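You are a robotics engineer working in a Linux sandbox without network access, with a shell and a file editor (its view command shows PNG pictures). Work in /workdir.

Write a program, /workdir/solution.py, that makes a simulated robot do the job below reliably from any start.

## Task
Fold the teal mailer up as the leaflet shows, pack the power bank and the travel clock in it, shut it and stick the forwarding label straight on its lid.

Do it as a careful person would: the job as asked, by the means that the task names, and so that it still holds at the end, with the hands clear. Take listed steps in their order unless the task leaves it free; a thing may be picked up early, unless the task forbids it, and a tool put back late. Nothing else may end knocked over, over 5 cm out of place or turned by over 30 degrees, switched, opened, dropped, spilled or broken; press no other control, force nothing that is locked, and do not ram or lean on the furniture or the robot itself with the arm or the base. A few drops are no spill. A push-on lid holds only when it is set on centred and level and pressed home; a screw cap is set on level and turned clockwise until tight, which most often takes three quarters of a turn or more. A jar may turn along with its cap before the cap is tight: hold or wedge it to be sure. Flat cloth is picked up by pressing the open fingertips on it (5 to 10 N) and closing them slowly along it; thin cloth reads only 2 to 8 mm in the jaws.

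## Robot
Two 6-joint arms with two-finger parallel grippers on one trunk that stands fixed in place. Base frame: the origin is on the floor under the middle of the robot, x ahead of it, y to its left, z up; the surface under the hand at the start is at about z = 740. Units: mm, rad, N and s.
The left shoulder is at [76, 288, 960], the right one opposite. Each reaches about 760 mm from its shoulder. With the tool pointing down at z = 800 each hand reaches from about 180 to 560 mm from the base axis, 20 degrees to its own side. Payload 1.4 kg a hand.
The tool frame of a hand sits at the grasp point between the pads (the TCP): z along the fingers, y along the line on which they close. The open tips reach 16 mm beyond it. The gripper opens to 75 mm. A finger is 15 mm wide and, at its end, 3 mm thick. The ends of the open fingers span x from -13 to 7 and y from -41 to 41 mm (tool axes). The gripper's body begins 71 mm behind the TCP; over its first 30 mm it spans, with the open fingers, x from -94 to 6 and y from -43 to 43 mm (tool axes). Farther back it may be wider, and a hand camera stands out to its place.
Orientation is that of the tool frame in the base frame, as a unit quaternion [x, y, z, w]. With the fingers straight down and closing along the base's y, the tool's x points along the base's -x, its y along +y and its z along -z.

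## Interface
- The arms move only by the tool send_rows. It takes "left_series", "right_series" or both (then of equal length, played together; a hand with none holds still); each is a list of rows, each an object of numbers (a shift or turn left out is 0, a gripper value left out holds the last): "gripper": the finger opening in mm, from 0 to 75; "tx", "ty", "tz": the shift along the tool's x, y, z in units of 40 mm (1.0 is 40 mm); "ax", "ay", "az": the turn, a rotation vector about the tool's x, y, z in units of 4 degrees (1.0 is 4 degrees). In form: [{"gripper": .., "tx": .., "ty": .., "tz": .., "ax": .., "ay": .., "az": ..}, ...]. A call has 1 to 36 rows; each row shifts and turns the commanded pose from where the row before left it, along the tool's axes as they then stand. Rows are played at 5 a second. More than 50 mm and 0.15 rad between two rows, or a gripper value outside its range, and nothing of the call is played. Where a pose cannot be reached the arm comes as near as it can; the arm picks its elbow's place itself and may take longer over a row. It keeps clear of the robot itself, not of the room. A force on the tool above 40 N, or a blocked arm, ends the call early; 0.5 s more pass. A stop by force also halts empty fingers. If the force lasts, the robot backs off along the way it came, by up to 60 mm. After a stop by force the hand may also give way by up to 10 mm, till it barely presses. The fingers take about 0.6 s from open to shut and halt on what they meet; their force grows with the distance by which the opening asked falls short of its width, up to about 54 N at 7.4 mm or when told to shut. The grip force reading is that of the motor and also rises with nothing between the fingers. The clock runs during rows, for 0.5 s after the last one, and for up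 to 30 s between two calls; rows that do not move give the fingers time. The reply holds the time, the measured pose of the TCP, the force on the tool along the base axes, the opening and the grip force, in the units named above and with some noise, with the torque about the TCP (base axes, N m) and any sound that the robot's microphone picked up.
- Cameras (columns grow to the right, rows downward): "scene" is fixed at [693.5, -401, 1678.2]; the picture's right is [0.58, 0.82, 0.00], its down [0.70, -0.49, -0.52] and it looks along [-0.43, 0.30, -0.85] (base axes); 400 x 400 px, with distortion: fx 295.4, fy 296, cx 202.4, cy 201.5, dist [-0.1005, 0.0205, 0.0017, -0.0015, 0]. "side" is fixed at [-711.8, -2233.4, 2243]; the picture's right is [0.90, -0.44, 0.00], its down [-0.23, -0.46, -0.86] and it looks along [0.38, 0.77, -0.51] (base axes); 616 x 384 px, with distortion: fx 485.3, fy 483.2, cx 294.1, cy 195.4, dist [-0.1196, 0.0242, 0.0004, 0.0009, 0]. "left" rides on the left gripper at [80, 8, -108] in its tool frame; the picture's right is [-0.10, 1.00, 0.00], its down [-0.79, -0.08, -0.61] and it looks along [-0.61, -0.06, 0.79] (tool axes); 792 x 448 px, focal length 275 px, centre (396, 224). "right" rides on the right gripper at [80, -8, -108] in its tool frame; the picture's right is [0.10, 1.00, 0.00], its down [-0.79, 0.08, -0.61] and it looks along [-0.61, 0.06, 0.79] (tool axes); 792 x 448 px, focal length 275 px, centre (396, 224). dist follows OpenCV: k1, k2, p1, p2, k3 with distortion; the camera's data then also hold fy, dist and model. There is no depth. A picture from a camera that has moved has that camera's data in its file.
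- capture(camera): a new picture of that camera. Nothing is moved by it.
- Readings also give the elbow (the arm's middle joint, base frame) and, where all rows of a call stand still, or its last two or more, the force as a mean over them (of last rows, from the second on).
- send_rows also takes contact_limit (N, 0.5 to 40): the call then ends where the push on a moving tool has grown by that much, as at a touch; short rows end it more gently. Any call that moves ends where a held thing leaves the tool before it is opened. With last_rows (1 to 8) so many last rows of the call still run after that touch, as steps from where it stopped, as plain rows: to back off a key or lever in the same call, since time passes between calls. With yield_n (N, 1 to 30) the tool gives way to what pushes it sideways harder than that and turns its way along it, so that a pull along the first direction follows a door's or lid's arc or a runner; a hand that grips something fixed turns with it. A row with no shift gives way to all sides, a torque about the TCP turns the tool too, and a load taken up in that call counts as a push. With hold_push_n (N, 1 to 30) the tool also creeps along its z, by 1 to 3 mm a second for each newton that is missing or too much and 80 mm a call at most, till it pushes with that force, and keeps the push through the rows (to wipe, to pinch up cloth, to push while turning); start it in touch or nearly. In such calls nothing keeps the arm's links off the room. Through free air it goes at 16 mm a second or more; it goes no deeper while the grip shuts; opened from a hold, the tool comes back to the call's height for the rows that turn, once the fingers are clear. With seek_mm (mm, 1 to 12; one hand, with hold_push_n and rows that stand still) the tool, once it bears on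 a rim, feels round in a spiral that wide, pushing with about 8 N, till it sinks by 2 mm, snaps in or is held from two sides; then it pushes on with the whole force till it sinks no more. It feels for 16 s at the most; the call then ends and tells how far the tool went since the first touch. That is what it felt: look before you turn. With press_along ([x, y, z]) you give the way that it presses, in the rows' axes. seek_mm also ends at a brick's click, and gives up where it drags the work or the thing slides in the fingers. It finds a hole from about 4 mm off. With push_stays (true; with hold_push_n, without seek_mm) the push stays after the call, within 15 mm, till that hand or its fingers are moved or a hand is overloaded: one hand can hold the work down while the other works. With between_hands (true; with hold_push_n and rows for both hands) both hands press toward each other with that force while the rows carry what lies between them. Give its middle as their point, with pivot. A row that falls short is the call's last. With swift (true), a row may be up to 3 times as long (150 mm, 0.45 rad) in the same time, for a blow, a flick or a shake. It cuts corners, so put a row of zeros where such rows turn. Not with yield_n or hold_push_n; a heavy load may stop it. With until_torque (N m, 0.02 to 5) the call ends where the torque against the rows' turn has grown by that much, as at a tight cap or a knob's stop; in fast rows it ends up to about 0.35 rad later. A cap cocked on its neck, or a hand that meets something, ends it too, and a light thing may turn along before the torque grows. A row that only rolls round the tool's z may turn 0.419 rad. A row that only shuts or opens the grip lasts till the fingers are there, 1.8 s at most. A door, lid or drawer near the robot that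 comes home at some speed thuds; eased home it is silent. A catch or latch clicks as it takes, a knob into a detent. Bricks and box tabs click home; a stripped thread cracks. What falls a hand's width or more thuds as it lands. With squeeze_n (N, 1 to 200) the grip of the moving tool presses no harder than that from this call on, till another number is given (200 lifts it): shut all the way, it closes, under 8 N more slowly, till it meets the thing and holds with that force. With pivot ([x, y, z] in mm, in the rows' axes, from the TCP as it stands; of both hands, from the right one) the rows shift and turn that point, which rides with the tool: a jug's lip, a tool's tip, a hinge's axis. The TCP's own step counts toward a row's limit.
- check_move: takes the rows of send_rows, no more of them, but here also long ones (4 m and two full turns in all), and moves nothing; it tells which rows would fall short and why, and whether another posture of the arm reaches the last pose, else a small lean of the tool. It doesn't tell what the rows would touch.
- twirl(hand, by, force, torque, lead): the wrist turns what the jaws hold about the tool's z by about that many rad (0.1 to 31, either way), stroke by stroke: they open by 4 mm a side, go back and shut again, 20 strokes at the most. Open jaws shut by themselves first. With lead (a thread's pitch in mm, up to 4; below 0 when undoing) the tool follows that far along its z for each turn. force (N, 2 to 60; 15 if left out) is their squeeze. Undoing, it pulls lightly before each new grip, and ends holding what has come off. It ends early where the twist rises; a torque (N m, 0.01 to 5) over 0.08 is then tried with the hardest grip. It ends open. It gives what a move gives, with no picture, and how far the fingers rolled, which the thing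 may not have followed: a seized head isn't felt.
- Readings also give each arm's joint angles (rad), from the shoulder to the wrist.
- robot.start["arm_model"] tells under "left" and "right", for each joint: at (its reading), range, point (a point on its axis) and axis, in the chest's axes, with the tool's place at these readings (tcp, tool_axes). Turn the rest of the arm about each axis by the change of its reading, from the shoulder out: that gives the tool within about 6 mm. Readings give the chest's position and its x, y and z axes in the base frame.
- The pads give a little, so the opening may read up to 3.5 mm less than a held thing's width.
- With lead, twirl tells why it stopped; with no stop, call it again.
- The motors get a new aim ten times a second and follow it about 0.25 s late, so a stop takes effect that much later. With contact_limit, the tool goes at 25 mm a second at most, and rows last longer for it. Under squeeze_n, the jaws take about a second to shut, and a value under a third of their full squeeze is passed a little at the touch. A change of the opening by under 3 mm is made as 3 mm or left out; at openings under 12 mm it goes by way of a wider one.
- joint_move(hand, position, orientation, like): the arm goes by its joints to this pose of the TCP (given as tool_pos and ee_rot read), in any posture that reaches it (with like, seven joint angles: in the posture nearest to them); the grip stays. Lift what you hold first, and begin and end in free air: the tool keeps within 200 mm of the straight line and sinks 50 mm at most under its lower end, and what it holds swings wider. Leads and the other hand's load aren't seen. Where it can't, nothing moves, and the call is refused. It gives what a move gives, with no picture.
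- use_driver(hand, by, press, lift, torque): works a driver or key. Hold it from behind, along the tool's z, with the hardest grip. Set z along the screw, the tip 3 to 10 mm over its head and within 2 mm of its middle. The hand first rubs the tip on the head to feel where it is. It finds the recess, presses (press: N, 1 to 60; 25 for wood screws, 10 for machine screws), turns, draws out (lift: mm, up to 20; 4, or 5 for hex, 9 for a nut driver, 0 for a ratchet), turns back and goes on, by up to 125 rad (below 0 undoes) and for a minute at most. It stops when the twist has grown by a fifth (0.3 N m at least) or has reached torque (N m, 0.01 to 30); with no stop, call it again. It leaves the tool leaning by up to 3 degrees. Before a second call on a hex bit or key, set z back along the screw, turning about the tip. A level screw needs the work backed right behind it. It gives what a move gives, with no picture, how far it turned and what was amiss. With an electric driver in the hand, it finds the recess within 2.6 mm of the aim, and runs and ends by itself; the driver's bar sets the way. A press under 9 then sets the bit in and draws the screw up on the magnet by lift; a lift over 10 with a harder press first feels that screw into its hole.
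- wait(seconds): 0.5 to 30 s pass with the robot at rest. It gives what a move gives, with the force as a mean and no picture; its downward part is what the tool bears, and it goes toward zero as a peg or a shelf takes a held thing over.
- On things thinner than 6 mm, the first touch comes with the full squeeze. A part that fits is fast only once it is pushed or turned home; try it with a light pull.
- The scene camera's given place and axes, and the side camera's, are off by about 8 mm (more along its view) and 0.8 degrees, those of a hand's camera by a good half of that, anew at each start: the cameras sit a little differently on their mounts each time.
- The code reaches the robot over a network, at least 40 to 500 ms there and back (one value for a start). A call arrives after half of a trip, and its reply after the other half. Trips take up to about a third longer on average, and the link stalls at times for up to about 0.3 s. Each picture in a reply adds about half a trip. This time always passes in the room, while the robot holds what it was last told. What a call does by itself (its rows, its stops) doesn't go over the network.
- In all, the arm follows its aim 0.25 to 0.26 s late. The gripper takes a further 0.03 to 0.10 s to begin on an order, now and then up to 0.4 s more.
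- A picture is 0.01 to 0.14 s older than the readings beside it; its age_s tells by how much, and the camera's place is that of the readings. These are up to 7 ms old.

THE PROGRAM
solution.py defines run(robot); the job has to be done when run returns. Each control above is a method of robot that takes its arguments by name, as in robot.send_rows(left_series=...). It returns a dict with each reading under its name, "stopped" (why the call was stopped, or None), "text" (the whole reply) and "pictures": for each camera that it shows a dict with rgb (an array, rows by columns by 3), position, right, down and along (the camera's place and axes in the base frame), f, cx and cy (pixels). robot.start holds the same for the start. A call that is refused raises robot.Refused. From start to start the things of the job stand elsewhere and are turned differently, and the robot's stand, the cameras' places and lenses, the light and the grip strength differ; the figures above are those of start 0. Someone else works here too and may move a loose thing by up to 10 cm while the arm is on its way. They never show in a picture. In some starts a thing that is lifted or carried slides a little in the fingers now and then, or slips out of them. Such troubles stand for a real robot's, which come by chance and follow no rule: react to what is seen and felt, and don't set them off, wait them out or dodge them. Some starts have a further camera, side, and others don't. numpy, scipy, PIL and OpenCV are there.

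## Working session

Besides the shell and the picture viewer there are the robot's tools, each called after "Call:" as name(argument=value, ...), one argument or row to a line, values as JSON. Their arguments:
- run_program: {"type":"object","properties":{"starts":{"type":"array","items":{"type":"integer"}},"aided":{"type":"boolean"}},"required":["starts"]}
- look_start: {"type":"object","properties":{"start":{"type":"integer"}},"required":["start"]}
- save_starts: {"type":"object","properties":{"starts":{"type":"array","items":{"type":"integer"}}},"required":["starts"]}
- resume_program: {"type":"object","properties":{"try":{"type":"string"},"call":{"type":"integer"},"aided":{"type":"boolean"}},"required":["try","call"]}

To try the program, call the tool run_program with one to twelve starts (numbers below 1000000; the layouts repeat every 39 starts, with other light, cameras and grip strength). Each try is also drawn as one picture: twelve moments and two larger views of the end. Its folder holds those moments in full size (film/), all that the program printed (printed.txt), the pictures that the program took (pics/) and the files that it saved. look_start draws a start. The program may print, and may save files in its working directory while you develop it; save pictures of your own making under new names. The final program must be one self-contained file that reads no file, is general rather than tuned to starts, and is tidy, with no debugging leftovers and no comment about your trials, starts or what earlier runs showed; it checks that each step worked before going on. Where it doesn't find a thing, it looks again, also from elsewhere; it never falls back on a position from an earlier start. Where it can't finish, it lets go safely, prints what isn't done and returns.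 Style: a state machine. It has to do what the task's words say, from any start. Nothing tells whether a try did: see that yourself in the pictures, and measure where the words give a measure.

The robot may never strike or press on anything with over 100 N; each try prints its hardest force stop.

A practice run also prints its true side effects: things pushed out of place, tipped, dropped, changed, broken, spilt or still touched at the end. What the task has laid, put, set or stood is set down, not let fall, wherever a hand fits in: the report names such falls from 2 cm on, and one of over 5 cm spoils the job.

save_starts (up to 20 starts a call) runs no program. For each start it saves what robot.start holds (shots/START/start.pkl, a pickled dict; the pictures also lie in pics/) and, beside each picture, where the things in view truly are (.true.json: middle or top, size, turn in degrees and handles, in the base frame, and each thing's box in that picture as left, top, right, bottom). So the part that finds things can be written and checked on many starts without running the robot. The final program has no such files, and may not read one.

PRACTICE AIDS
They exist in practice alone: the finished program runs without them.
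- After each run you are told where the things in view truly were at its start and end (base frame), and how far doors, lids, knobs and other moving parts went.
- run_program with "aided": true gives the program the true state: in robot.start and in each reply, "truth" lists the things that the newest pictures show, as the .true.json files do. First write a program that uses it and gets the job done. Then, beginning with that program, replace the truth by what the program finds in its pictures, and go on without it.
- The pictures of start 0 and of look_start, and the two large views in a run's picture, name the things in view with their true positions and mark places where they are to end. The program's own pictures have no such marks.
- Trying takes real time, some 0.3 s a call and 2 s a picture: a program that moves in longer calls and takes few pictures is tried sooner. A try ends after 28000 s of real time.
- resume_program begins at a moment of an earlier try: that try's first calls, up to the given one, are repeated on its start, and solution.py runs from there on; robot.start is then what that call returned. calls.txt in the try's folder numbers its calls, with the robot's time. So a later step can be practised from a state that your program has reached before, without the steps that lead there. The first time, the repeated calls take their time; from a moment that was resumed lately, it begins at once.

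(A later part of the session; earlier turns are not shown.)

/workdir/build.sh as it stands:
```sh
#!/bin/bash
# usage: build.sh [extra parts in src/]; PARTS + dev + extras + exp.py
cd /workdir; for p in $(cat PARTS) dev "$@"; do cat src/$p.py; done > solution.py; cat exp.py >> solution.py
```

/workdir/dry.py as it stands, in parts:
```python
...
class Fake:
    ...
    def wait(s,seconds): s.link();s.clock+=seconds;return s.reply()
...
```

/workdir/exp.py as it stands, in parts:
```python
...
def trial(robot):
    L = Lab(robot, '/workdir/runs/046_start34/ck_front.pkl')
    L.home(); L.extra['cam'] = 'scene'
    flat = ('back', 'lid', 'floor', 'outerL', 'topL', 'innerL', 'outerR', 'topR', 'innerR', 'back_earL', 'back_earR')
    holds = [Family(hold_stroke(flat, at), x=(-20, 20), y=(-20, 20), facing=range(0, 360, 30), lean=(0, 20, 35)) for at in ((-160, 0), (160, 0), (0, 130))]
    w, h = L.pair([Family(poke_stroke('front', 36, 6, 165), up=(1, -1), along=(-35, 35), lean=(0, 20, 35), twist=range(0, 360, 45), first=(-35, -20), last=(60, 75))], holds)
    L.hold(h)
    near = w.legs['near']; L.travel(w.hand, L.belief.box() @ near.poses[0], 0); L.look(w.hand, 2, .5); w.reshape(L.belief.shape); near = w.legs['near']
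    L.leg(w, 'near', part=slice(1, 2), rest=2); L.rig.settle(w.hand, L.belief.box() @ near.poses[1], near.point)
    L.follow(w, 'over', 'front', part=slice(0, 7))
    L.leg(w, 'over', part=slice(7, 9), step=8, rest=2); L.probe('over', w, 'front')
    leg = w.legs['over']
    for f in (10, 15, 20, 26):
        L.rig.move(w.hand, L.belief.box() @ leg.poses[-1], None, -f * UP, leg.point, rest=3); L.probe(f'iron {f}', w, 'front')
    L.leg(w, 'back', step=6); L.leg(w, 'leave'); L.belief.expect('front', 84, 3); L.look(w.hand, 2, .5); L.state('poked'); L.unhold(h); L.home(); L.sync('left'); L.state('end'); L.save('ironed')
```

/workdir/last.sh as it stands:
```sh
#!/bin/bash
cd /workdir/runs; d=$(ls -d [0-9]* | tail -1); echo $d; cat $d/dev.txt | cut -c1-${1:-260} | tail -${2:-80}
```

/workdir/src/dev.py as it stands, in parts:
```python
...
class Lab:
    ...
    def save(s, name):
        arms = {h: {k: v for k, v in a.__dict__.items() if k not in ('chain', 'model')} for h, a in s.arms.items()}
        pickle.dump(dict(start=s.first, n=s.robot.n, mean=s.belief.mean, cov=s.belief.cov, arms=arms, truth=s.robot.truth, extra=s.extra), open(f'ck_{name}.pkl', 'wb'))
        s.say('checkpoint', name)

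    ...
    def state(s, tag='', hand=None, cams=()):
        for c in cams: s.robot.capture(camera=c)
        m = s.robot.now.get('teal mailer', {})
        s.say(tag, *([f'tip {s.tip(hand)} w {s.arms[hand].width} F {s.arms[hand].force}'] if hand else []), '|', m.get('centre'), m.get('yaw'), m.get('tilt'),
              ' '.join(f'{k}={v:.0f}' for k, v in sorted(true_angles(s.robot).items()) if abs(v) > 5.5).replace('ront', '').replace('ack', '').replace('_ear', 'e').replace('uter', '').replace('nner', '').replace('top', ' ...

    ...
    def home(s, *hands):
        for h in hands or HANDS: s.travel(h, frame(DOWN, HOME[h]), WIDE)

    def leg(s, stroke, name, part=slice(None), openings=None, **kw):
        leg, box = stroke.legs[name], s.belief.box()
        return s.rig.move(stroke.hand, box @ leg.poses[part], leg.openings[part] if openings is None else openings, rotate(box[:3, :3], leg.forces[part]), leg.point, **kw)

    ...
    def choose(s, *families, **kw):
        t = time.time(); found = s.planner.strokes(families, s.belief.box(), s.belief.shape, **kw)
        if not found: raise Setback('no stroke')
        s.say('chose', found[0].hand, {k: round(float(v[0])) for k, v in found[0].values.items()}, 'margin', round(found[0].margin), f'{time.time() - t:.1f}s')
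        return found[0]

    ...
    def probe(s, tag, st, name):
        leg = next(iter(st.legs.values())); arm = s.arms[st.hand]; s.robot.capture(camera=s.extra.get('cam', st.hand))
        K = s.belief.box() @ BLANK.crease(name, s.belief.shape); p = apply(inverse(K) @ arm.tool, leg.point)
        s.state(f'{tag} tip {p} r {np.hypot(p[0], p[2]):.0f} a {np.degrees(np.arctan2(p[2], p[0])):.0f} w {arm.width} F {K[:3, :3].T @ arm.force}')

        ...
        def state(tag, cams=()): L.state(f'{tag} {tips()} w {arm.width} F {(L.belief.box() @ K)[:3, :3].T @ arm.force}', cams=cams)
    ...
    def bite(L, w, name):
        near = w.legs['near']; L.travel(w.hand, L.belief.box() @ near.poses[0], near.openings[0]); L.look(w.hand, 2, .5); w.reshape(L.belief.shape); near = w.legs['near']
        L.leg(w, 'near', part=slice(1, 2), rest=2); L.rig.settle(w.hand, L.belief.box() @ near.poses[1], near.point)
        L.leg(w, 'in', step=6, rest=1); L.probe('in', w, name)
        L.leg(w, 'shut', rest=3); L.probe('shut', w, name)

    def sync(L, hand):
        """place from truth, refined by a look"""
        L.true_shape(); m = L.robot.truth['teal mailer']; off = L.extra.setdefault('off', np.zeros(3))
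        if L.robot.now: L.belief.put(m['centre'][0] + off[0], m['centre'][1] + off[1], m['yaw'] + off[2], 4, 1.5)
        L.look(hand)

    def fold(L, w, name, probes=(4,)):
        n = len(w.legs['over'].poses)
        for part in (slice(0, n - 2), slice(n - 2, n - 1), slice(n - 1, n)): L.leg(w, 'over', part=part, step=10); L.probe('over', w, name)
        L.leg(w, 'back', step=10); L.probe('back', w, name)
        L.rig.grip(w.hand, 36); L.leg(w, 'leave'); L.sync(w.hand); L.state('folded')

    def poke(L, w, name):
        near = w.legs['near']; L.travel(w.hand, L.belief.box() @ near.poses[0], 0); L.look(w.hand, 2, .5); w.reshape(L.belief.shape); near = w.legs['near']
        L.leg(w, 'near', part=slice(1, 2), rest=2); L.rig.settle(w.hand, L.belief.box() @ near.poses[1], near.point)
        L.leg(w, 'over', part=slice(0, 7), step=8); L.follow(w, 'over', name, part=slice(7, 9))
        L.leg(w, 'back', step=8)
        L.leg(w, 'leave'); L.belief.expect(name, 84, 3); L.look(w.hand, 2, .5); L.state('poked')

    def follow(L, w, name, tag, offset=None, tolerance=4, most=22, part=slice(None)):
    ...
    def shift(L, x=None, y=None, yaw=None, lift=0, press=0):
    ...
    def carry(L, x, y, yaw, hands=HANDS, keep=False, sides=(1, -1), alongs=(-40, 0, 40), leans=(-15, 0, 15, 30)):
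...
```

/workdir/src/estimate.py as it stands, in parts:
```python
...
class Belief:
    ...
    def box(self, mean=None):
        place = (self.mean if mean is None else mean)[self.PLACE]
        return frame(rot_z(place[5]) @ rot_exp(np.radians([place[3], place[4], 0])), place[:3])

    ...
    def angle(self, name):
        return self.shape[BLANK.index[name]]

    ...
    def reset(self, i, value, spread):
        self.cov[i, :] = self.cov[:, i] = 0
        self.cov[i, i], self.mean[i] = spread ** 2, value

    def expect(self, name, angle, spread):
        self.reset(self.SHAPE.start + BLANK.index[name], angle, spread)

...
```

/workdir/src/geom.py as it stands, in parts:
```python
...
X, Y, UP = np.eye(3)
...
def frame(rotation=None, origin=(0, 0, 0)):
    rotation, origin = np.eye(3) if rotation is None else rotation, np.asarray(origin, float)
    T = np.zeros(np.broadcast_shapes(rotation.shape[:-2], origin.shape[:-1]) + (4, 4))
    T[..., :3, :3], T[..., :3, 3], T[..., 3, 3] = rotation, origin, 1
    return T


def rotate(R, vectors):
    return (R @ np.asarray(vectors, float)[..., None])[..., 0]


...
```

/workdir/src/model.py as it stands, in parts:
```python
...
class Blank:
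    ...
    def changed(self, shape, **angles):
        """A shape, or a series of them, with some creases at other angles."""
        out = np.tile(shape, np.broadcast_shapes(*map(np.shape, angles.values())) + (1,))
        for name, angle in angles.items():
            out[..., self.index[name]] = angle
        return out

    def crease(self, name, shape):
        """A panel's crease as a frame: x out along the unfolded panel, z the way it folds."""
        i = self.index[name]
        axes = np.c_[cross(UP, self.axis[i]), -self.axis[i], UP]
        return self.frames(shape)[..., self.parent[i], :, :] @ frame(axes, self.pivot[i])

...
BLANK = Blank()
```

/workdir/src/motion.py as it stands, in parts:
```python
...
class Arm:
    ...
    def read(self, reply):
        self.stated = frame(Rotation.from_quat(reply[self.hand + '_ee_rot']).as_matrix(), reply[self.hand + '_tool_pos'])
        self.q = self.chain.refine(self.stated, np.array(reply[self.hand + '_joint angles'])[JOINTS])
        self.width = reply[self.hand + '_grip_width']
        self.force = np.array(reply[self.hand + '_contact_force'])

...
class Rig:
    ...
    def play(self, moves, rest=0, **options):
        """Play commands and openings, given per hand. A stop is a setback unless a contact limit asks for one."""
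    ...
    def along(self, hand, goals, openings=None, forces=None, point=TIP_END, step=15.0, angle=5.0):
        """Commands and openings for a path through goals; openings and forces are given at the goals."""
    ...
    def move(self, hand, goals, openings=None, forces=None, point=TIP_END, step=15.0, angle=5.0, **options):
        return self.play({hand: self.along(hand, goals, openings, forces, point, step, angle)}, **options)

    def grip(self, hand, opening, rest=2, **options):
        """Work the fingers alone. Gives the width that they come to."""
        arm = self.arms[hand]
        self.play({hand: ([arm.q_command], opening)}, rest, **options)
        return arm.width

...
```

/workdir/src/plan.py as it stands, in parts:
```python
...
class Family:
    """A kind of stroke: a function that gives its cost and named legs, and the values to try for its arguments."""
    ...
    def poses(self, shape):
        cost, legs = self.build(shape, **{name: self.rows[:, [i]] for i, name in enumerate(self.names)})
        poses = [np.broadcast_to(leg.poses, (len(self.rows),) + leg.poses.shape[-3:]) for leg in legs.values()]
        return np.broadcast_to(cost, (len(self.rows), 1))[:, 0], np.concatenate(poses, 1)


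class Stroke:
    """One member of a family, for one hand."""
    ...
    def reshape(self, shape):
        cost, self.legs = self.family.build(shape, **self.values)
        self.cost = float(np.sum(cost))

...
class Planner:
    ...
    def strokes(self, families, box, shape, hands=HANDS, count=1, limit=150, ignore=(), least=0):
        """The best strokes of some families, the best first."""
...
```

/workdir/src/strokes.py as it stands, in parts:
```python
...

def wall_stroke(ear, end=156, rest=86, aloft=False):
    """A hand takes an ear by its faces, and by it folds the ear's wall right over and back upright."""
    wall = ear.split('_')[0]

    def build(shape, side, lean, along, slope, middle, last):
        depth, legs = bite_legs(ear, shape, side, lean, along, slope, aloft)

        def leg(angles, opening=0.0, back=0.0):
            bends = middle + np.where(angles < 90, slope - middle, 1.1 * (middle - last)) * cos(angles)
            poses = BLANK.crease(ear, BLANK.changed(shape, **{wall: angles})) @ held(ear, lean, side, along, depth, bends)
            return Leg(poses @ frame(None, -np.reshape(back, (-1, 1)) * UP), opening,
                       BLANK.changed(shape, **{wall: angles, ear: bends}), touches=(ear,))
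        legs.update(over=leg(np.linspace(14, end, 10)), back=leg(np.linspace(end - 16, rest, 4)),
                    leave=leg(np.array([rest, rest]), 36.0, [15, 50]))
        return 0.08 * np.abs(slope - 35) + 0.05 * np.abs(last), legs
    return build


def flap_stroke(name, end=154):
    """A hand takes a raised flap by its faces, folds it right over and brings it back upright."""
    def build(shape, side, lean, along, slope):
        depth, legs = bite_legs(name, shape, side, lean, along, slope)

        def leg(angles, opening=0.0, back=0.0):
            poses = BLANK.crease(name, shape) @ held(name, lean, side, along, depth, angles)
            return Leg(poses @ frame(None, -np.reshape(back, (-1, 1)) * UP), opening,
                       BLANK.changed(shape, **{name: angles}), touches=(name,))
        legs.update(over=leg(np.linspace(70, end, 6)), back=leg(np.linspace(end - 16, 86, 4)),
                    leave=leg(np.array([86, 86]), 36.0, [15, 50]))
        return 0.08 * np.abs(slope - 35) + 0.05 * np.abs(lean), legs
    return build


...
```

```bash
cd /workdir; ./last.sh 250 | tail -32
```

```text
058_start34
136 pair left {'up': -1, 'along': -35, 'lean': 20, 'twist': 315, 'first': -20, 'last': 75} 16 hold {'x': -20, 'y': 20, 'facing': 150, 'lean': 0} 17 score 11 5.8s
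141 look left 261 286 0.32 [ 382.6  -59.6  741.4   -0.    -0.  -110.7] true [385.0, -59.0, 742.0] -111.0
145 over e [-2.8 -0.4 -1.6] o [-2.3 -0.3 -1.3] tip [ 12.6 -32.2  35.7] r 38 a 71 w 0.0 F [ 3.  -0.1  2.9] | [385.0, -59.0, 742.0] -111.0 0 f=80
149 over e [3.5 2.3 3.6] o [ 7.2 -7.4 -2.8] tip [  8.7 -38.5  32.3] r 33 a 75 w 0.0 F [-1.8 -0.3 -3.7] | [385.0, -59.0, 742.0] -111.0 0 f=86
152 over e [ 2.3  0.2 -1.3] o [  6.2 -18.6 -10.1] tip [ -0.3 -37.3  37.7] r 38 a 90 w 0.0 F [-2.7  1.3 -3.1] | [386.0, -59.0, 742.0] -111.0 0 f=98
156 over e [-1.6 -5.4 -2.6] o [  1.4 -19.3 -10.5] tip [-12.7 -33.4  38.3] r 40 a 108 w 0.0 F [0.8 0.1 3.1] | [386.0, -59.0, 742.0] -111.0 0 f=114
159 over e [-0.4 -2.2  1.5] o [ -0.1 -20.9  -7. ] tip [-16.1 -34.6  32.3] r 36 a 117 w 0.0 F [-1.9  1.9  0. ] | [386.0, -59.0, 741.0] -111.0 0 f=122
161 over e [-0.5  2.5  1. ] o [ -0.5 -18.8  -6.2] tip [-17.4 -34.5  29.5] r 34 a 121 w 0.0 F [ 5.7 -0.5  3.4] | [386.0, -59.0, 741.0] -111.0 0 f=127
165 over e [0.1 4.4 2.2] o [-0.8 -7.6 -1.2] tip [-20.9 -35.1  24.1] r 32 a 131 w 0.0 F [ 7.  -0.9  5.8] | [386.0, -59.0, 741.0] -111.0 0 f=137
167 over tip [-23.1 -34.8  21.2] r 31 a 137 w 0.0 F [ 8.7 -2.5 13.3] | [386.0, -59.0, 741.0] -111.0 0 f=142 feL=-12 feR=-11
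169 iron 10 tip [-25.  -35.1  18.6] r 31 a 143 w 0.0 F [ 7.4 -2.3 17.9] | [386.0, -59.0, 741.0] -111.0 0 f=146 feL=-22 feR=-21
171 iron 15 tip [-24.9 -34.2  16.7] r 30 a 146 w 0.0 F [ 4.  -1.8 21.6] | [387.0, -59.0, 741.0] -111.0 0 f=149 feL=-28 feR=-28
173 iron 20 tip [-22.8 -36.4  12.3] r 26 a 152 w 0.0 F [ 2.3  0.2 27.4] | [387.0, -59.0, 741.0] -111.0 0 f=150 feL=-34 feR=-33
175 iron 26 tip [-22.2 -37.7   7.8] r 24 a 161 w 0.0 F [ 4.7 -1.3 31.1] | [387.0, -59.0, 741.0] -111.0 0 f=153 feL=-44 feR=-43
178 look left 242 255 0.35 [ 382.6  -59.5  741.4   -0.    -0.  -110.8] true [387.0, -59.0, 742.0] -111.0
178 poked | [387.0, -59.0, 742.0] -111.0 0 f=91 feL=-21 feR=-22
183 look left 276 402 0.12 [ 382.2  -56.8  741.4   -0.    -0.  -111.5] true [387.0, -59.0, 741.0] -111.0
183 end | [387.0, -59.0, 741.0] -111.0 0 f=91 feL=-21 feR=-22
183 checkpoint ironed
```

```bash
cd /workdir
python3 - <<'E'
e=open('exp.py').read()
e=e[:e.index("    L.follow(w, 'over', 'front'")]+'''    leg = w.legs['over']; box = L.belief.box()
    def cycle(tag, wait, extra):
        L.leg(w, 'over', part=slice(1, 7), step=8)
        L.rig.move(w.hand, box @ leg.poses[6], None, rotate(box[:3, :3], leg.forces[6]) - extra * UP, leg.point, rest=2)
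        if wait: L.robot.wait(seconds=wait)
        L.probe(tag, w, 'front')
        L.leg(w, 'back', part=slice(1, 4), step=5); L.leg(w, 'leave', part=slice(0, 1), step=4, rest=3); L.probe('  set', w, 'front')
        L.robot.wait(seconds=10); L.probe('  later', w, 'front')
    cycle('quick', 0, 3); cycle('quick', 0, 3); cycle('dwell', 30, 3); cycle('iron', 0, 12); cycle('iron dwell', 30, 12)
'''
open('exp.py','w').write(e)
E
./build.sh; python3 dry.py 34
```

```text
136 pair left {'up': -1, 'along': -35, 'lean': 20, 'twist': 315, 'first': -20, 'last': 75} 16 hold {'x': -20, 'y': 20, 'facing': 150, 'lean': 0} 17 score 11 6.0s
dry done, clock 180
```

Call:
resume_program(
  try="046_start34",
  call=134,
  aided=true,
)

```text
start 34: the program ran to its end; ended at 484 s after 52 calls; force stops 0; side effects: parcel right side is still touched; parcel right inner is still touched; picture: runs/059_start34/film.png
truly, at the start (base frame, mm): teal mailer middle [417.0, -26.0, 741.0], turned -120.0 degrees; power bank middle [588.0, -297.0, 748.0], turned -177.0 degrees; teal mailer inside top [420.0, -28.0, 743.0], turned -120.0 degrees; travel clock middle [507.0, -442.0, 749.0], turned -10.0 degrees; forwarding label middle [557.0, 295.0, 815.0], turned -127.0 degrees; teal mailer right inner wall middle [323.0, -190.0, 741.0], turned to 0.0 degrees (shut 90.0, open 0.0); teal mailer right wall top middle [340.0, -161.0, 741.0], turned to -0.0 degrees (shut 90.0, open 0.0); teal mailer right outer wall middle [357.0, -130.0, 741.0], turned to -0.0 degrees (shut 90.0, open 0.0); teal mailer right front ear middle [287.0, -78.0, 741.0], turned to -0.0 degrees (shut 90.0, open 0.0); teal mailer front wall middle [341.0, 17.0, 741.0], turned to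 0.0 degrees (shut 90.0, open 0.0); teal mailer right back ear middle [437.0, -165.0, 741.0], turned to -0.0 degrees (shut 90.0, open 0.0); teal mailer left front ear middle [396.0, 112.0, 741.0], turned to -0.0 degrees (shut 90.0, open 0.0); teal mailer left outer wall middle [477.0, 78.0, 741.0], turned to -0.0 degrees (shut 90.0, open 0.0); teal mailer back wall middle [493.0, -70.0, 741.0], turned to -0.0 degrees (shut 90.0, open 0.0); teal mailer right lid wing middle [519.0, -200.0, 741.0], turned to 0.0 degrees (shut 90.0, open 0.0); teal mailer left wall top middle [494.0, 108.0, 741.0], turned to -0.0 degrees (shut 90.0, open 0.0)
truly, at the end (base frame, mm): teal mailer middle [390.0, -58.0, 742.0], turned -113.0 degrees; power bank middle [588.0, -297.0, 748.0], turned -177.0 degrees; teal mailer inside top [394.0, -60.0, 743.0], turned -113.0 degrees; travel clock middle [507.0, -442.0, 749.0], turned -10.0 degrees; forwarding label middle [557.0, 295.0, 815.0], turned -127.0 degrees; teal mailer right wall top middle [330.0, -201.0, 741.0], turned to 0.4 degrees (shut 90.0, open 0.0); teal mailer right outer wall middle [344.0, -169.0, 741.0], turned to -0.0 degrees (shut 90.0, open 0.0); teal mailer right inner wall middle [317.0, -233.0, 742.0], turned to -0.0 degrees (shut 90.0, open 0.0); teal mailer front wall middle [341.0, -38.0, 773.0], turned to 96.3 degrees (shut 90.0, open 0.0); teal mailer left front ear middle [366.0, 64.0, 773.0], turned to -40.8 degrees (shut 90.0, open 0.0); teal mailer right back ear middle [428.0, -193.0, 742.0], turned to 1.3 degrees (shut 90.0, open 0.0); teal mailer right front ear middle [286.0, -127.0, 773.0], turned to -40.8 degrees (shut 90.0, open 0.0); teal mailer left outer wall middle [437.0, 52.0, 742.0],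 turned to 0.0 degrees (shut 90.0, open 0.0); teal mailer left wall top middle [450.0, 84.0, 742.0], turned to 0.6 degrees (shut 90.0, open 0.0); teal mailer back wall middle [471.0, -93.0, 741.0], turned to 0.0 degrees (shut 90.0, open 0.0); teal mailer right lid wing middle [513.0, -219.0, 742.0], turned to 1.2 degrees (shut 90.0, open 0.0)
truly, parts that move: teal mailer right inner wall turns from 90 (shut) to 0 (open) degrees: 0 at the start, 0 to 0.1 on the way, -0 at the end; teal mailer right wall top turns from 90 (shut) to 0 (open) degrees: -0 at the start, -0 to 0.5 on the way, 0.4 at the end; teal mailer right outer wall turns from 90 (shut) to 0 (open) degrees: -0 at the start, -0.1 to 0.4 on the way, -0 at the end; teal mailer right front ear turns from 90 (shut) to 0 (open) degrees: -0 at the start, -72 to -0 on the way, -40.8 at the end; teal mailer front wall turns from 90 (shut) to 0 (open) degrees: 0 at the start, 0 to 160.7 on the way, 96.3 at the end; teal mailer right back ear turns from 90 (shut) to 0 (open) degrees: -0 at the start, -0 to 1.4 on the way, 1.3 at the end; teal mailer left front ear turns from 90 (shut) to 0 (open) degrees: -0 at the start, -72 to -0 on the way, -40.8 at the end; teal mailer left outer wall turns from 90 (shut) to 0 (open) degrees: -0 at the start, -0 to 0.4 on the way, 0 at the end
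```

```bash
cd /workdir; ./last.sh 250 | tail -32
```

```text
059_start34
136 pair left {'up': -1, 'along': -35, 'lean': 20, 'twist': 315, 'first': -20, 'last': 75} 16 hold {'x': -20, 'y': 20, 'facing': 150, 'lean': 0} 17 score 11 7.1s
141 look left 260 287 0.28 [ 382.7  -59.3  741.4   -0.    -0.  -110.8] true [385.0, -59.0, 742.0] -111.0
147 quick tip [-44.2 -33.9  35.8] r 57 a 141 w 0.0 F [ 2.3 -0.3 11. ] | [386.0, -59.0, 741.0] -111.0 0 f=144 feL=-17 feR=-16
150   set tip [ 25.9 -41.1  30.4] r 40 a 50 w 0.0 F [-2.6  0.2 -3.6] | [386.0, -59.0, 742.0] -111.0 0 f=83
152   later tip [ 25.9 -41.1  30.4] r 40 a 50 w 0.0 F [-2.6  0.2 -3.6] | [386.0, -59.0, 742.0] -111.0 0 f=83
155 quick tip [-44.5 -37.1  34.9] r 57 a 142 w 0.0 F [ 1.  -0.4 11. ] | [388.0, -59.0, 741.0] -112.0 0 f=144 feL=-17 feR=-16
158   set tip [ 25.2 -39.2  33. ] r 42 a 53 w 0.0 F [-2.3  0.1 -2.6] | [388.0, -59.0, 742.0] -112.0 0 f=84
160   later tip [ 25.2 -39.2  33. ] r 42 a 53 w 0.0 F [-2.3  0.1 -2.6] | [388.0, -59.0, 742.0] -112.0 0 f=84
164 dwell tip [-45.8 -34.9  34.9] r 58 a 143 w 0.0 F [ 0.6 -0.7 10.9] | [389.0, -59.0, 741.0] -112.0 0 f=146 feL=-23 feR=-22
167   set tip [ 23.9 -40.   32.8] r 41 a 54 w 0.0 F [-3.   0.9 -3.8] | [389.0, -59.0, 742.0] -112.0 0 f=87 feR=-10
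169   later tip [ 23.9 -40.   32.8] r 41 a 54 w 0.0 F [-3.   0.9 -3.8] | [389.0, -59.0, 742.0] -112.0 0 f=87 feR=-10
172 iron tip [-47.4 -34.4  30.5] r 56 a 147 w 0.0 F [ 1.2 -1.2 19.2] | [390.0, -59.0, 741.0] -113.0 0 f=148 feL=-25 feR=-24
175   set tip [ 25.4 -40.3  32.9] r 42 a 52 w 0.0 F [-3.2  1.  -2. ] | [390.0, -59.0, 742.0] -113.0 0 f=88 feR=-12
177   later tip [ 25.4 -40.3  32.9] r 42 a 52 w 0.0 F [-3.2  1.  -2. ] | [390.0, -59.0, 742.0] -113.0 0 f=88 feR=-12
181 iron dwell tip [-49.9 -33.4  32. ] r 59 a 147 w 0.0 F [ 2.9 -1.4 18.3] | [390.0, -58.0, 741.0] -113.0 0 f=161 feL=-72 feR=-72
184   set tip [ 25.4 -39.8  31.1] r 40 a 51 w 0.0 F [-2.5  0.2 -4.3] | [390.0, -58.0, 742.0] -113.0 0 f=96 feL=-41 feR=-41
186   later tip [ 25.4 -39.8  31.1] r 40 a 51 w 0.0 F [-2.5  0.2 -4.3] | [390.0, -58.0, 742.0] -113.0 0 f=96 feL=-41 feR=-41
```

```bash
cd /workdir
ls runs/047_start34 runs/046_start34; cat runs/047_start34/dev.txt | cut -c1-220; sed -n '/pair\|chose/p' runs/046_start34/dev.txt runs/049_start34/dev.txt runs/051_start34/dev.txt runs/052_start34/dev.txt | cut -c1-220
```

```text
runs/046_start34:
calls.txt
ck_front.pkl
ck_half.pkl
dev.txt
film
film.png
log.pkl
pics
printed.txt
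solution.py

runs/047_start34:
calls.txt
ck_back.pkl
ck_clamped.pkl
dev.txt
film
film.png
log.pkl
pics
printed.txt
solution.py
134 carry left {'side': array([-1.]), 'lean': array([15.]), 'along': array([0.])} 13.75
136 look left 194 229 0.21 [ 382.9  -58.3  741.4   -0.    -0.  -111.4] true [385.0, -59.0, 742.0] -111.0
143 clamped tip [  3.2 -62.8  36.7] w 2.6 F [-4.1  3.6  0.5] | [385.0, -59.0, 742.0] -111.0 0 back_earL=1 back_earR=1 front=81 front_earL=-3 front_earR=-4 innerL=1 topL=1
148 shifted tip [  2.6 -64.4  36.5] w 2.6 F [-2.9  3.6  1.2] | [420.0, 21.0, 742.0] -125.0 0 back_earL=1 back_earR=1 front=82 front_earL=-3 front_earR=-4 innerL=1 topL=1
148 checkpoint clamped
153 shifted tip [  2.8 -62.7  35.5] w 2.6 F [ 3.8 -1.  -1. ] | [421.0, 21.0, 765.0] -125.0 6 back=1 back_earL=1 back_earR=1 front=76 front_earL=-3 front_earR=-4 innerL=1 topL=1
155 look right 197 321 0.26 [ 419.3   19.5  767.2   -4.9    0.  -124.8] true [421.0, 21.0, 765.0] -125.0
159 in tip [25.7 98.1  7.6] r 27 a 17 w 53.4 F [ 6.  -5.9  6.5] | [420.0, 22.0, 763.0] -124.0 6 back=1 back_earR=2 front=76 front_earL=-3 front_earR=-4 lid=1 wingR=1
161 shut tip [17.7 98.5 23. ] r 29 a 52 w 1.8 F [-0.7  2.9 -1.5] | [423.0, 30.0, 761.0] -123.0 7 back_earR=49 front=75 front_earL=-3 front_earR=-4 lid=5 wingR=1
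163 down tip [18.8 97.3 34.6] r 39 a 61 w 1.8 F [1.4 5.1 1.3] | [421.0, 30.0, 744.0] -123.0 2 back=-5 back_earR=48 front=85 front_earL=-3 front_earR=-4 lid=4 outerR=1 wingR=1
168 over tip [ -23.5 -107.4   44.1] r 50 a 118 w 1.8 F [1.2 0.4 2.6] | [417.0, 42.0, 742.0] -121.0 0 back=122 back_earR=-14 front=78 front_earR=-4 tuck=1 wingR=1
170 over tip [ -31.9 -105.1   41.5] r 52 a 128 w 1.8 F [-0.5 -1.2  7. ] | [419.0, 43.0, 742.0] -122.0 0 back=138 back_earR=-19 front=78 front_earR=-4 tuck=1 wingR=1
172 over tip [ -34.9 -102.2   43. ] r 55 a 129 w 2.4 F [-1.3 -2.   8.6] | [419.0, 43.0, 742.0] -122.0 0 back=144 back_earR=-25 front=78 front_earR=-4 tuck=1 wingR=1
174 back tip [   6.1 -113.1   42.4] r 43 a 82 w 1.8 F [-1.6 -0.7  3.8] | [436.0, 32.0, 750.0] -124.0 4 back=86 back_earR=4 front=78 front_earR=-4 outerR=3 topR=1 tuck=1 wingR=1
178 look right 373 430 0.33 [ 435.4   33.8  741.4    0.    -0.  -124.4] true [436.0, 31.0, 741.0] -124.0
178 folded | [436.0, 31.0, 741.0] -124.0 0 back=78 back_earR=3 front=78 front_earR=-4 outerR=1 topR=1 tuck=1 wingR=1
179 checkpoint back
79 chose right {'x': 0, 'y': 0, 'facing': 180, 'lean': 10} margin 17 0.0s
112 chose right {'side': 1, 'lean': 40, 'along': -25, 'slope': 46} margin 5 0.1s
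197 pair right {'up': -1, 'along': -90, 'lean': 45, 'twist': 210, 'first': -5, 'last': 15} 15 hold {'side': -1, 'lean': 30, 'along': -40} 26 score 10 1.5s
236 pair right {'up': 1, 'along': 90, 'lean': 32, 'twist': 120, 'first': -5, 'last': 45} 17 hold {'side': 1, 'lean': -15, 'along': -40} 15 score 11 2.5s
238 pair right {'up': 1, 'along': 73, 'lean': 35, 'twist': 120, 'first': 10, 'last': 15} 15 hold {'side': -1, 'lean': 15, 'along': -40} 37 score 10 0.5s
278 pair right {'side': -1, 'lean': 20, 'along': 0, 'first': 35} 13 hold {'side': -1, 'lean': 30, 'along': -40} 26 score 11 0.6s
298 pair left {'up': 1, 'along': 90, 'lean': 58, 'twist': 90, 'first': -35, 'last': 15} 15 hold {'side': 1, 'lean': 30, 'along': 20} 38 score 10 1.3s
331 pair left {'up': -1, 'along': -76, 'lean': 35, 'twist': 240, 'first': 10, 'last': 30} 15 hold {'side': 1, 'lean': 30, 'along': 20} 19 score 10 1.7s
382 pair right {'side': -1, 'lean': 20, 'along': -15, 'first': 35} 9 hold {'lean': 50, 'depth': 15} 12 score 8 0.4s
```

```bash
cd /workdir; for r in 046 047 052; do echo "== $r"; sed -n '/^def trial/,$p' runs/${r}_start34/solution.py | cut -c1-330; done
```

```text
== 046
def trial(robot):
    L = Lab(robot, '/workdir/runs/044_start34/ck_ear2.pkl')
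    L.extra['off'] = np.array([-3, 1, 0.]); L.belief.expect('front', 0, .1)
    w = Stroke(Family(wall_stroke('front_earL', 92, 52), side=[1], lean=[40], along=[98], slope=[45], middle=[0], last=[0]), 0, 'left', L.belief.shape)
    hold = L.choose(Family(hold_stroke(['outerR', 'floor', 'topR', 'innerR'], (100, 0)), x=[0], y=[0], facing=[180], lean=[10]), hands=['right'])
    L.hold(hold); L.bite(w, 'front_earL'); L.unhold(hold); L.home(hold.hand)
    L.drag(w, 390, -58, -109)
    L.planner.rate(w, L.belief.box()); L.say('margin', w.margin)
    L.fold(w, 'front'); L.home(w.hand); L.save('half')
    if L.belief.angle('front') < 5: L.belief.expect('front', 48, 1)
    w = L.choose(Family(flap_stroke('front'), side=(1, -1), lean=range(-30, 50, 10), along=(-50, -25, 0, 25, 50), slope=[round(L.belief.angle('front'))]))
    L.bite(w, 'front'); L.fold(w, 'front'); L.home(w.hand); L.save('front')
== 047
def trial(robot):
    L = Lab(robot, '/workdir/runs/046_start34/ck_front.pkl')
    L.carry(420, 20, -125, ['left'], True, [-1], [0], [15]); L.save('clamped')
    L.shift(lift=30)
    w = Stroke(Family(wall_stroke('back_earR', aloft=True), side=[-1], lean=[-26], along=[100], slope=[50], middle=[0], last=[-25]), 0, 'right', L.belief.shape)
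    L.bite(w, 'back_earR')
    i = L.belief.PLACE.start
    for k, v, sp in ((2, 741.4, .05), (3, 0, .02), (4, 0, .02)): L.belief.reset(i + k, v, sp)
    w.reshape(BLANK.changed(L.belief.shape, back=0))
    box = L.belief.box()
    a = L.rig.along('left', box @ L.extra['grip'], step=8); b = L.rig.along('right', box @ w.legs['shut'].poses, step=8)
    L.rig.play({'left': a, 'right': b}, rest=2); L.probe('down', w, 'back_earR')
    L.rig.grip('left', 30); L.rig.move('left', L.arms['left'].tool @ frame(None, (0, 0, -65))); L.belief.expect('back_earR', 50, 1); L.home('left')
    L.fold(w, 'back'); L.home('right'); L.save('back')
== 052
def trial(robot):
    L = Lab(robot, '/workdir/runs/051_start34/ck_ears.pkl')
    L.home('left'); L.carry(420, -20, -76, ['right'], False, [1], [40], [15])
    w, h = L.pair(pokes('front_earL'), CL); L.clamp(h); L.shift(press=7)
    L.poke(w, 'front_earL'); L.home('left'); L.shift(420, -20, -62); L.unclamp()
    w, h = L.pair(low('back_earL'), CL); L.clamp(h); L.shift(press=7)
    L.poke(w, 'back_earL'); L.home('left'); L.unclamp(); L.carry(420, 10, -92, ['right']); L.home('right'); L.sync('right'); L.save('four')
    roll(L)

def roll(L):
    sh = L.belief.shape.copy(); L.belief.expect('back', 86, 1)
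    w, h = L.pair([Family(roll_stroke('R'), side=(1, -1), lean=(10, 20, 30), along=(-15, 0, 15), first=[35])], [Family(ear_clamp('back_earL'), lean=(30, 40, 50), depth=(15, 22, 28))])
    L.belief.expect('back', sh[2], 1); h.reshape(L.belief.shape); L.clamp(h)
    L.extra['grip'] = h.legs['press'].poses[0]; L.shift(press=0); L.belief.expect('back', 88, 1); L.belief.expect('back_earL', 90, 1)
    L.tilt(1, 8)
    near = w.legs['near']; L.travel(w.hand, L.belief.box() @ near.poses[0], 4); L.leg(w, 'near', part=slice(1, 2), rest=1)
    L.rig.move(w.hand, L.belief.box() @ near.poses[1] @ frame(None, (0, 0, 30)), step=6, rest=2)
    L.shift(press=7); L.leg(w, 'up', part=slice(0, 5), step=8); L.probe('up', w, 'outerR'); L.look(w.hand, 3, 1); L.extra['roll'] = w.values; L.save('up')
    L.leg(w, 'up', part=slice(5, 8), step=8); L.probe('up', w, 'outerR')
    offset = L.follow(w, 'over', 'outerR')
    L.follow(w, 'shut', 'outerR', offset * .5, 8)
    L.rig.grip(w.hand, 0, squeeze_n=25, rest=4); L.probe('shut', w, 'outerR')
    L.rig.grip(w.hand, 40, squeeze_n=200); L.probe('open', w, 'outerR'); L.leg(w, 'leave'); L.look(w.hand, 2, .5); L.state('rolled'); L.home('right'); L.save('roll1')
    L.unclamp(); L.state('free'); L.home('left'); L.sync('left'); L.state('free'); L.save('free')
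```

```bash
cd /workdir; python3 - <<'E'
s=open('src/strokes.py').read()
s=s.replace("def wall_stroke(ear, end=156, rest=86, aloft=False):","def wall_stroke(ear, end=156, rest=92, aloft=False, push=16):")
s=s.replace("""        def leg(angles, opening=0.0, back=0.0):
            bends =""","""        def leg(angles, opening=0.0, back=0.0, press=0.0):
            bends =""")
s=s.replace("BLANK.changed(shape, **{wall: angles, ear: bends}), touches=(ear,))","BLANK.changed(shape, **{wall: angles, ear: bends}), touches=(ear,), press=press)")
s=s.replace("legs.update(over=leg(np.linspace(14, end, 10)), back=leg(np.linspace(end - 16, rest, 4)),","legs.update(over=leg(np.linspace(14, end, 10), press=np.linspace(1, 4, 10)),\n                    iron=leg(np.full(3, end), press=push * np.array([0.5, 0.8, 1])),\n                    back=leg(np.linspace(end - 16, rest, 4), press=np.linspace(5, 1, 4)),")
s=s.replace("def flap_stroke(name, end=154):","def flap_stroke(name, end=154, push=16):")
s=s.replace("""        def leg(angles, opening=0.0, back=0.0):
            poses = BLANK.crease(name, shape) @ held""","""        def leg(angles, opening=0.0, back=0.0, press=0.0):
            poses = BLANK.crease(name, shape) @ held""")
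s=s.replace("""BLANK.changed(shape, **{name: angles}), touches=(name,))
        legs.update(over=leg(np.linspace(70, end, 6)), back=leg(np.linspace(end - 16, 86, 4)),
                    leave=leg(np.array([86, 86]), 36.0, [15, 50]))""","""BLANK.changed(shape, **{name: angles}), touches=(name,), press=press)
        legs.update(over=leg(np.linspace(70, end, 6), press=np.linspace(1, 4, 6)),
                    iron=leg(np.full(3, end), press=push * np.array([0.5, 0.8, 1])),
                    back=leg(np.linspace(end - 16, 92, 4), press=np.linspace(5, 1, 4)),
                    leave=leg(np.array([90, 90]), 36.0, [15, 50]))""")
open('src/strokes.py','w').write(s)
s=open('src/dev.py').read()
old=s[s.index("    def fold(L"):s.index("    def poke(L")]
s=s.replace(old,'''    def fold(L, w, name, iron=True):
        L.leg(w, 'over', step=10); L.probe('over', w, name)
        if iron:
            L.leg(w, 'iron', rest=3); L.probe('iron', w, name)
            for _ in range(3): L.robot.wait(seconds=5); L.probe('dwell', w, name)
        L.leg(w, 'back', step=8, rest=2); L.probe('back', w, name)
        L.rig.grip(w.hand, 36); L.leg(w, 'leave'); L.sync(w.hand); L.state('folded')

''');open('src/dev.py','w').write(s)
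e=open('exp.py').read()
e=e[:e.index('def trial')]+'''def trial(robot):
    L = Lab(robot, '/workdir/runs/046_start34/ck_half.pkl'); L.extra['cam'] = 'scene'
    w = L.choose(Family(flap_stroke('front'), side=(1, -1), lean=range(-30, 50, 10), along=(-50, -25, 25, 50), slope=[round(L.belief.angle('front'))]))
    L.bite(w, 'front'); L.fold(w, 'front'); L.home(w.hand); L.save('front')
    L.carry(420, 20, -125, ['left'], True, [-1], [-20], [15]); L.save('clamped')
    L.shift(lift=30)
    w = Stroke(Family(wall_stroke('back_earR', aloft=True), side=[-1], lean=[-26], along=[100], slope=[50], middle=[0], last=[-25]), 0, 'right', L.belief.shape)
    L.bite(w, 'back_earR')
    i = L.belief.PLACE.start
    for k, v, sp in ((2, 741.4, .05), (3, 0, .02), (4, 0, .02)): L.belief.reset(i + k, v, sp)
    w.reshape(BLANK.changed(L.belief.shape, back=0))
    box = L.belief.box()
    a = L.rig.along('left', box @ L.extra['grip'], step=8); b = L.rig.along('right', box @ w.legs['shut'].poses, step=8)
    L.rig.play({'left': a, 'right': b}, rest=2); L.probe('down', w, 'back_earR')
    L.rig.grip('left', 30); L.rig.move('left', L.arms['left'].tool @ frame(None, (0, 0, -65))); L.belief.expect('back_earR', 50, 1); L.home('left'); L.save('bitten')
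    L.fold(w, 'back'); L.home('right'); L.save('back')
'''
open('exp.py','w').write(e)
E
./build.sh; python3 dry.py 34
```

```text
112 chose right {'side': 1, 'lean': 40, 'along': -25, 'slope': 46} margin 5 0.1s
  File "/workdir/solution.py", line 1530, in run
  File "/workdir/solution.py", line 1545, in trial
  File "/workdir/solution.py", line 1523, in carry
TypeError: 'NoneType' object is not subscriptable
dry done, clock 53
```

```bash
cd /workdir; sed -i "s/L.rig.grip(w.hand, 36); L.leg(w, 'leave'); L.sync(w.hand); L.state('folded')/L.rig.grip(w.hand, 36); L.leg(w, 'leave'); L.belief.expect(name, 88, 3); L.sync(w.hand); L.state('folded')/" src/dev.py; sed -i "s/L.carry(420, 20, -125, \['left'\], True, \[-1\], \[-20\], \[15\])/L.carry(420, 20, -125, ['left'], True, [-1], [-20, 0], [15])/" exp.py; ./build.sh; python3 dry.py 34
```

```text
112 chose right {'side': 1, 'lean': 40, 'along': -25, 'slope': 46} margin 5 0.1s
dry done, clock 140
```

Call:
resume_program(
  try="046_start34",
  call=112,
  aided=true,
)

```text
start 34: the program ran to its end; ended at 400 s after 76 calls; force stops 0; side effects: none; picture: runs/060_start34/film.png
truly, at the start (base frame, mm): teal mailer middle [417.0, -26.0, 741.0], turned -120.0 degrees; power bank middle [588.0, -297.0, 748.0], turned -177.0 degrees; teal mailer inside top [420.0, -28.0, 743.0], turned -120.0 degrees; travel clock middle [507.0, -442.0, 749.0], turned -10.0 degrees; forwarding label middle [557.0, 295.0, 815.0], turned -127.0 degrees; teal mailer right inner wall middle [323.0, -190.0, 741.0], turned to 0.0 degrees (shut 90.0, open 0.0); teal mailer right wall top middle [340.0, -161.0, 741.0], turned to -0.0 degrees (shut 90.0, open 0.0); teal mailer right outer wall middle [357.0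, -130.0, 741.0], turned to -0.0 degrees (shut 90.0, open 0.0); teal mailer right front ear middle [287.0, -78.0, 741.0], turned to -0.0 degrees (shut 90.0, open 0.0); teal mailer front wall middle [341.0, 17.0, 741.0], turned to 0.0 degrees (shut 90.0, open 0.0); teal mailer right back ear middle [437.0, -165.0, 741.0], turned to -0.0 degrees (shut 90.0, open 0.0); teal mailer left front ear middle [396.0, 112.0, 741.0], turned to -0.0 degrees (shut 90.0, open 0.0); teal mailer left outer wall middle [477.0, 78.0, 741.0], turned to -0.0 degrees (shut 90.0, open 0.0); teal mailer back wall middle [493.0, -70.0, 741.0], turned to -0.0 degrees (shut 90.0, open 0.0); teal mailer right lid wing middle [519.0, -200.0, 741.0], turned to 0.0 degrees (shut 90.0, open 0.0); teal mailer left wall top middle [494.0, 108.0, 741.0], turned to -0.0 degrees (shut 90.0, open 0.0)
truly, at the end (base frame, mm): teal mailer middle [432.0, 30.0, 742.0], turned -123.0 degrees; power bank middle [588.0, -297.0, 748.0], turned -177.0 degrees; teal mailer inside top [436.0, 28.0, 743.0], turned -123.0 degrees; travel clock middle [507.0, -442.0, 749.0], turned -10.0 degrees; forwarding label middle [557.0, 295.0, 815.0], turned -127.0 degrees; teal mailer right inner wall middle [331.0, -130.0, 744.0], turned to 1.2 degrees (shut 90.0, open 0.0); teal mailer right lid wing middle [428.0, -86.0, 860.0], turned to 1.3 degrees (shut 90.0, open 0.0); teal mailer left front ear middle [434.0, 156.0, 772.0], turned to -25.6 degrees (shut 90.0, open 0.0); teal mailer right wall top middle [349.0, -101.0, 742.0], turned to 1.0 degrees (shut 90.0, open 0.0); teal mailer right back ear middle [421.0, -94.0, 772.0], turned to 0.6 degrees (shut 90.0, open 0.0); teal mailer front wall middle [385.0, 60.0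, 773.0], turned to 91.8 degrees (shut 90.0, open 0.0); teal mailer right outer wall middle [368.0, -71.0, 742.0], turned to 0.4 degrees (shut 90.0, open 0.0); teal mailer right front ear middle [318.0, -24.0, 772.0], turned to -27.9 degrees (shut 90.0, open 0.0); teal mailer left wall top middle [515.0, 160.0, 742.0], turned to -0.1 degrees (shut 90.0, open 0.0); teal mailer left outer wall middle [497.0, 131.0, 742.0], turned to 0.0 degrees (shut 90.0, open 0.0); teal mailer left inner wall middle [534.0, 189.0, 741.0], turned to 0.1 degrees (shut 90.0, open 0.0)
truly, parts that move: teal mailer right inner wall turns from 90 (shut) to 0 (open) degrees: 0 at the start, 0 to 1.3 on the way, 1.2 at the end; teal mailer right wall top turns from 90 (shut) to 0 (open) degrees: -0 at the start, -0 to 3.5 on the way, 1 at the end; teal mailer right outer wall turns from 90 (shut) to 0 (open) degrees: -0 at the start, -0.1 to 9.6 on the way, 0.4 at the end; teal mailer right front ear turns from 90 (shut) to 0 (open) degrees: -0 at the start, -50.8 to -0 on the way, -27.9 at the end; teal mailer front wall turns from 90 (shut) to 0 (open) degrees: 0 at the start, 0 to 154.2 on the way, 91.8 at the end; teal mailer right back ear turns from 90 (shut) to 0 (open) degrees: -0 at the start, -27.9 to 49.2 on the way, 0.6 at the end; teal mailer left front ear turns from 90 (shut) to 0 (open) degrees: -0 at the start, -50.9 to 55.6 on the way, -25.6 at the end; teal mailer left outer wall turns from 90 (shut) to 0 (open) degrees: -0 at the start, -0.1 to 1.4 on the way, 0 at the end
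```

```bash
cd /workdir; ./last.sh 250 | tail -42
```

```text
060_start34
112 chose right {'side': 1, 'lean': 40, 'along': -25, 'slope': 46} margin 5 0.1s
114 look right 114 120 0.15 [ 381.9  -58.9  741.4   -0.    -0.  -110.9] true [383.0, -61.0, 742.0] -111.0
120 in tip [ 21.4 -22.5  27.4] r 35 a 52 w 36.0 F [1.  1.8 3.5] | [383.0, -61.0, 742.0] -111.0 0 f=45 feL=18
122 shut tip [ 26.  -25.4  25.5] r 36 a 45 w 2.6 F [-0.   1.5  3.5] | [384.0, -59.0, 742.0] -111.0 0 f=46 feL=18
124 over tip [-47.7 -36.1  28.6] r 56 a 149 w 2.9 F [ 2.1 -1.3 10.7] | [405.0, -55.0, 746.0] -111.0 4 f=144 feL=-12 feR=-12
126 iron tip [-41.2 -29.9  13.7] r 43 a 162 w 2.6 F [-4.5 -3.7 16.9] | [397.0, -58.0, 741.0] -110.0 0 f=150 feL=-34 feR=-32
128 dwell tip [-41.2 -29.9  13.7] r 43 a 162 w 2.6 F [-4.5 -3.7 16.9] | [394.0, -58.0, 741.0] -111.0 0 f=153 feL=-47 feR=-47
130 dwell tip [-41.2 -29.9  13.7] r 43 a 162 w 2.6 F [-4.5 -3.7 16.9] | [394.0, -59.0, 741.0] -111.0 0 f=154 feL=-50 feR=-50
132 dwell tip [-41.2 -29.9  13.7] r 43 a 162 w 2.6 F [-4.5 -3.7 16.9] | [393.0, -59.0, 741.0] -111.0 0 f=154 feL=-51 feR=-51
134 back tip [  0.3 -23.   34.9] r 35 a 90 w 2.6 F [-2.3 -2.8 -1.3] | [383.0, -59.0, 744.0] -110.0 1 f=94 feL=-26 feR=-28
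138 look right 211 223 0.26 [ 381.1  -59.6  741.4   -0.    -0.  -109.4] true [384.0, -59.0, 742.0] -110.0
138 folded | [384.0, -59.0, 742.0] -110.0 0 f=92 feL=-26 feR=-28
139 checkpoint front
139 carry left {'side': array([-1.]), 'lean': array([15.]), 'along': array([-20.])} 13.75
141 look left 191 232 0.24 [ 380.1  -58.3  741.4   -0.    -0.  -109.6] true [384.0, -59.0, 742.0] -110.0
148 clamped tip [-17.5 -52.8  37.1] w 2.6 F [1.4 0.4 3.8] | [383.0, -58.0, 742.0] -109.0 0 f=95 feL=-26 feR=-28
151 shifted tip [-18.  -51.9  37.2] w 2.6 F [ 5.  -2.1  1.6] | [423.0, 20.0, 742.0] -124.0 0 f=95 feL=-26 feR=-28
151 checkpoint clamped
156 shifted tip [-18.1 -56.3  34. ] w 2.6 F [-1.7  1.4 -2.4] | [420.0, 22.0, 763.0] -125.0 6 f=89 feL=-26 feR=-28
158 look right 209 345 0.24 [ 419.2   20.6  765.3   -4.8   -0.  -124.8] true [421.0, 21.0, 763.0] -125.0
163 in tip [25.3 97.1  8.8] r 27 a 19 w 54.1 F [ 5.8 -4.9  5.6] | [422.0, 21.0, 764.0] -125.0 6 f=88 feL=-26 feR=-28
165 shut tip [19.8 97.3 22.7] r 30 a 49 w 1.8 F [ 1.3 -0.4 -2.1] | [424.0, 28.0, 762.0] -124.0 9 beR=49 f=86 feL=-26 feR=-28
167 down tip [19.7 96.4 33.2] r 39 a 59 w 1.8 F [2.1 5.2 2.2] | [422.0, 29.0, 745.0] -123.0 1 beR=49 f=96 feL=-26 feR=-28
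170 checkpoint bitten
173 over tip [ -35.3 -103.1   41.8] r 55 a 130 w 2.6 F [ 0.5 -2.2  9.2] | [418.0, 44.0, 745.0] -121.0 3 b=144 beL=-15 beR=-21 f=91 feR=-28
175 iron tip [ -38.5 -107.8   31.8] r 50 a 140 w 2.6 F [ 1.4 -1.5 14.4] | [418.0, 42.0, 745.0] -122.0 2 b=147 beL=-25 beR=-24 f=91 feR=-28
177 dwell tip [ -38.5 -107.8   31.8] r 50 a 140 w 2.6 F [ 1.4 -1.5 14.4] | [418.0, 42.0, 750.0] -122.0 6 b=148 beL=-28 beR=-26 f=91 feR=-28 oR=6
179 dwell tip [ -38.5 -107.8   31.8] r 50 a 140 w 2.6 F [ 1.4 -1.5 14.4] | [418.0, 41.0, 754.0] -122.0 8 b=148 beL=-28 beR=-28 f=92 feR=-28 oR=8
181 dwell tip [ -38.5 -107.8   31.8] r 50 a 140 w 2.6 F [ 1.4 -1.5 14.4] | [418.0, 41.0, 756.0] -122.0 10 b=148 beL=-28 beR=-28 f=95 feR=-28 oR=10
183 back tip [   5.7 -113.9   40.7] r 41 a 82 w 1.8 F [-1.5 -0.9  4.7] | [433.0, 31.0, 758.0] -122.0 7 b=92 f=92 feR=-28
187 look right 393 497 0.34 [ 429.8   30.8  741.4    0.    -0.  -122.6] true [432.0, 30.0, 742.0] -123.0
187 folded | [432.0, 30.0, 742.0] -123.0 0 b=88 f=92 feR=-28
188 checkpoint back
```

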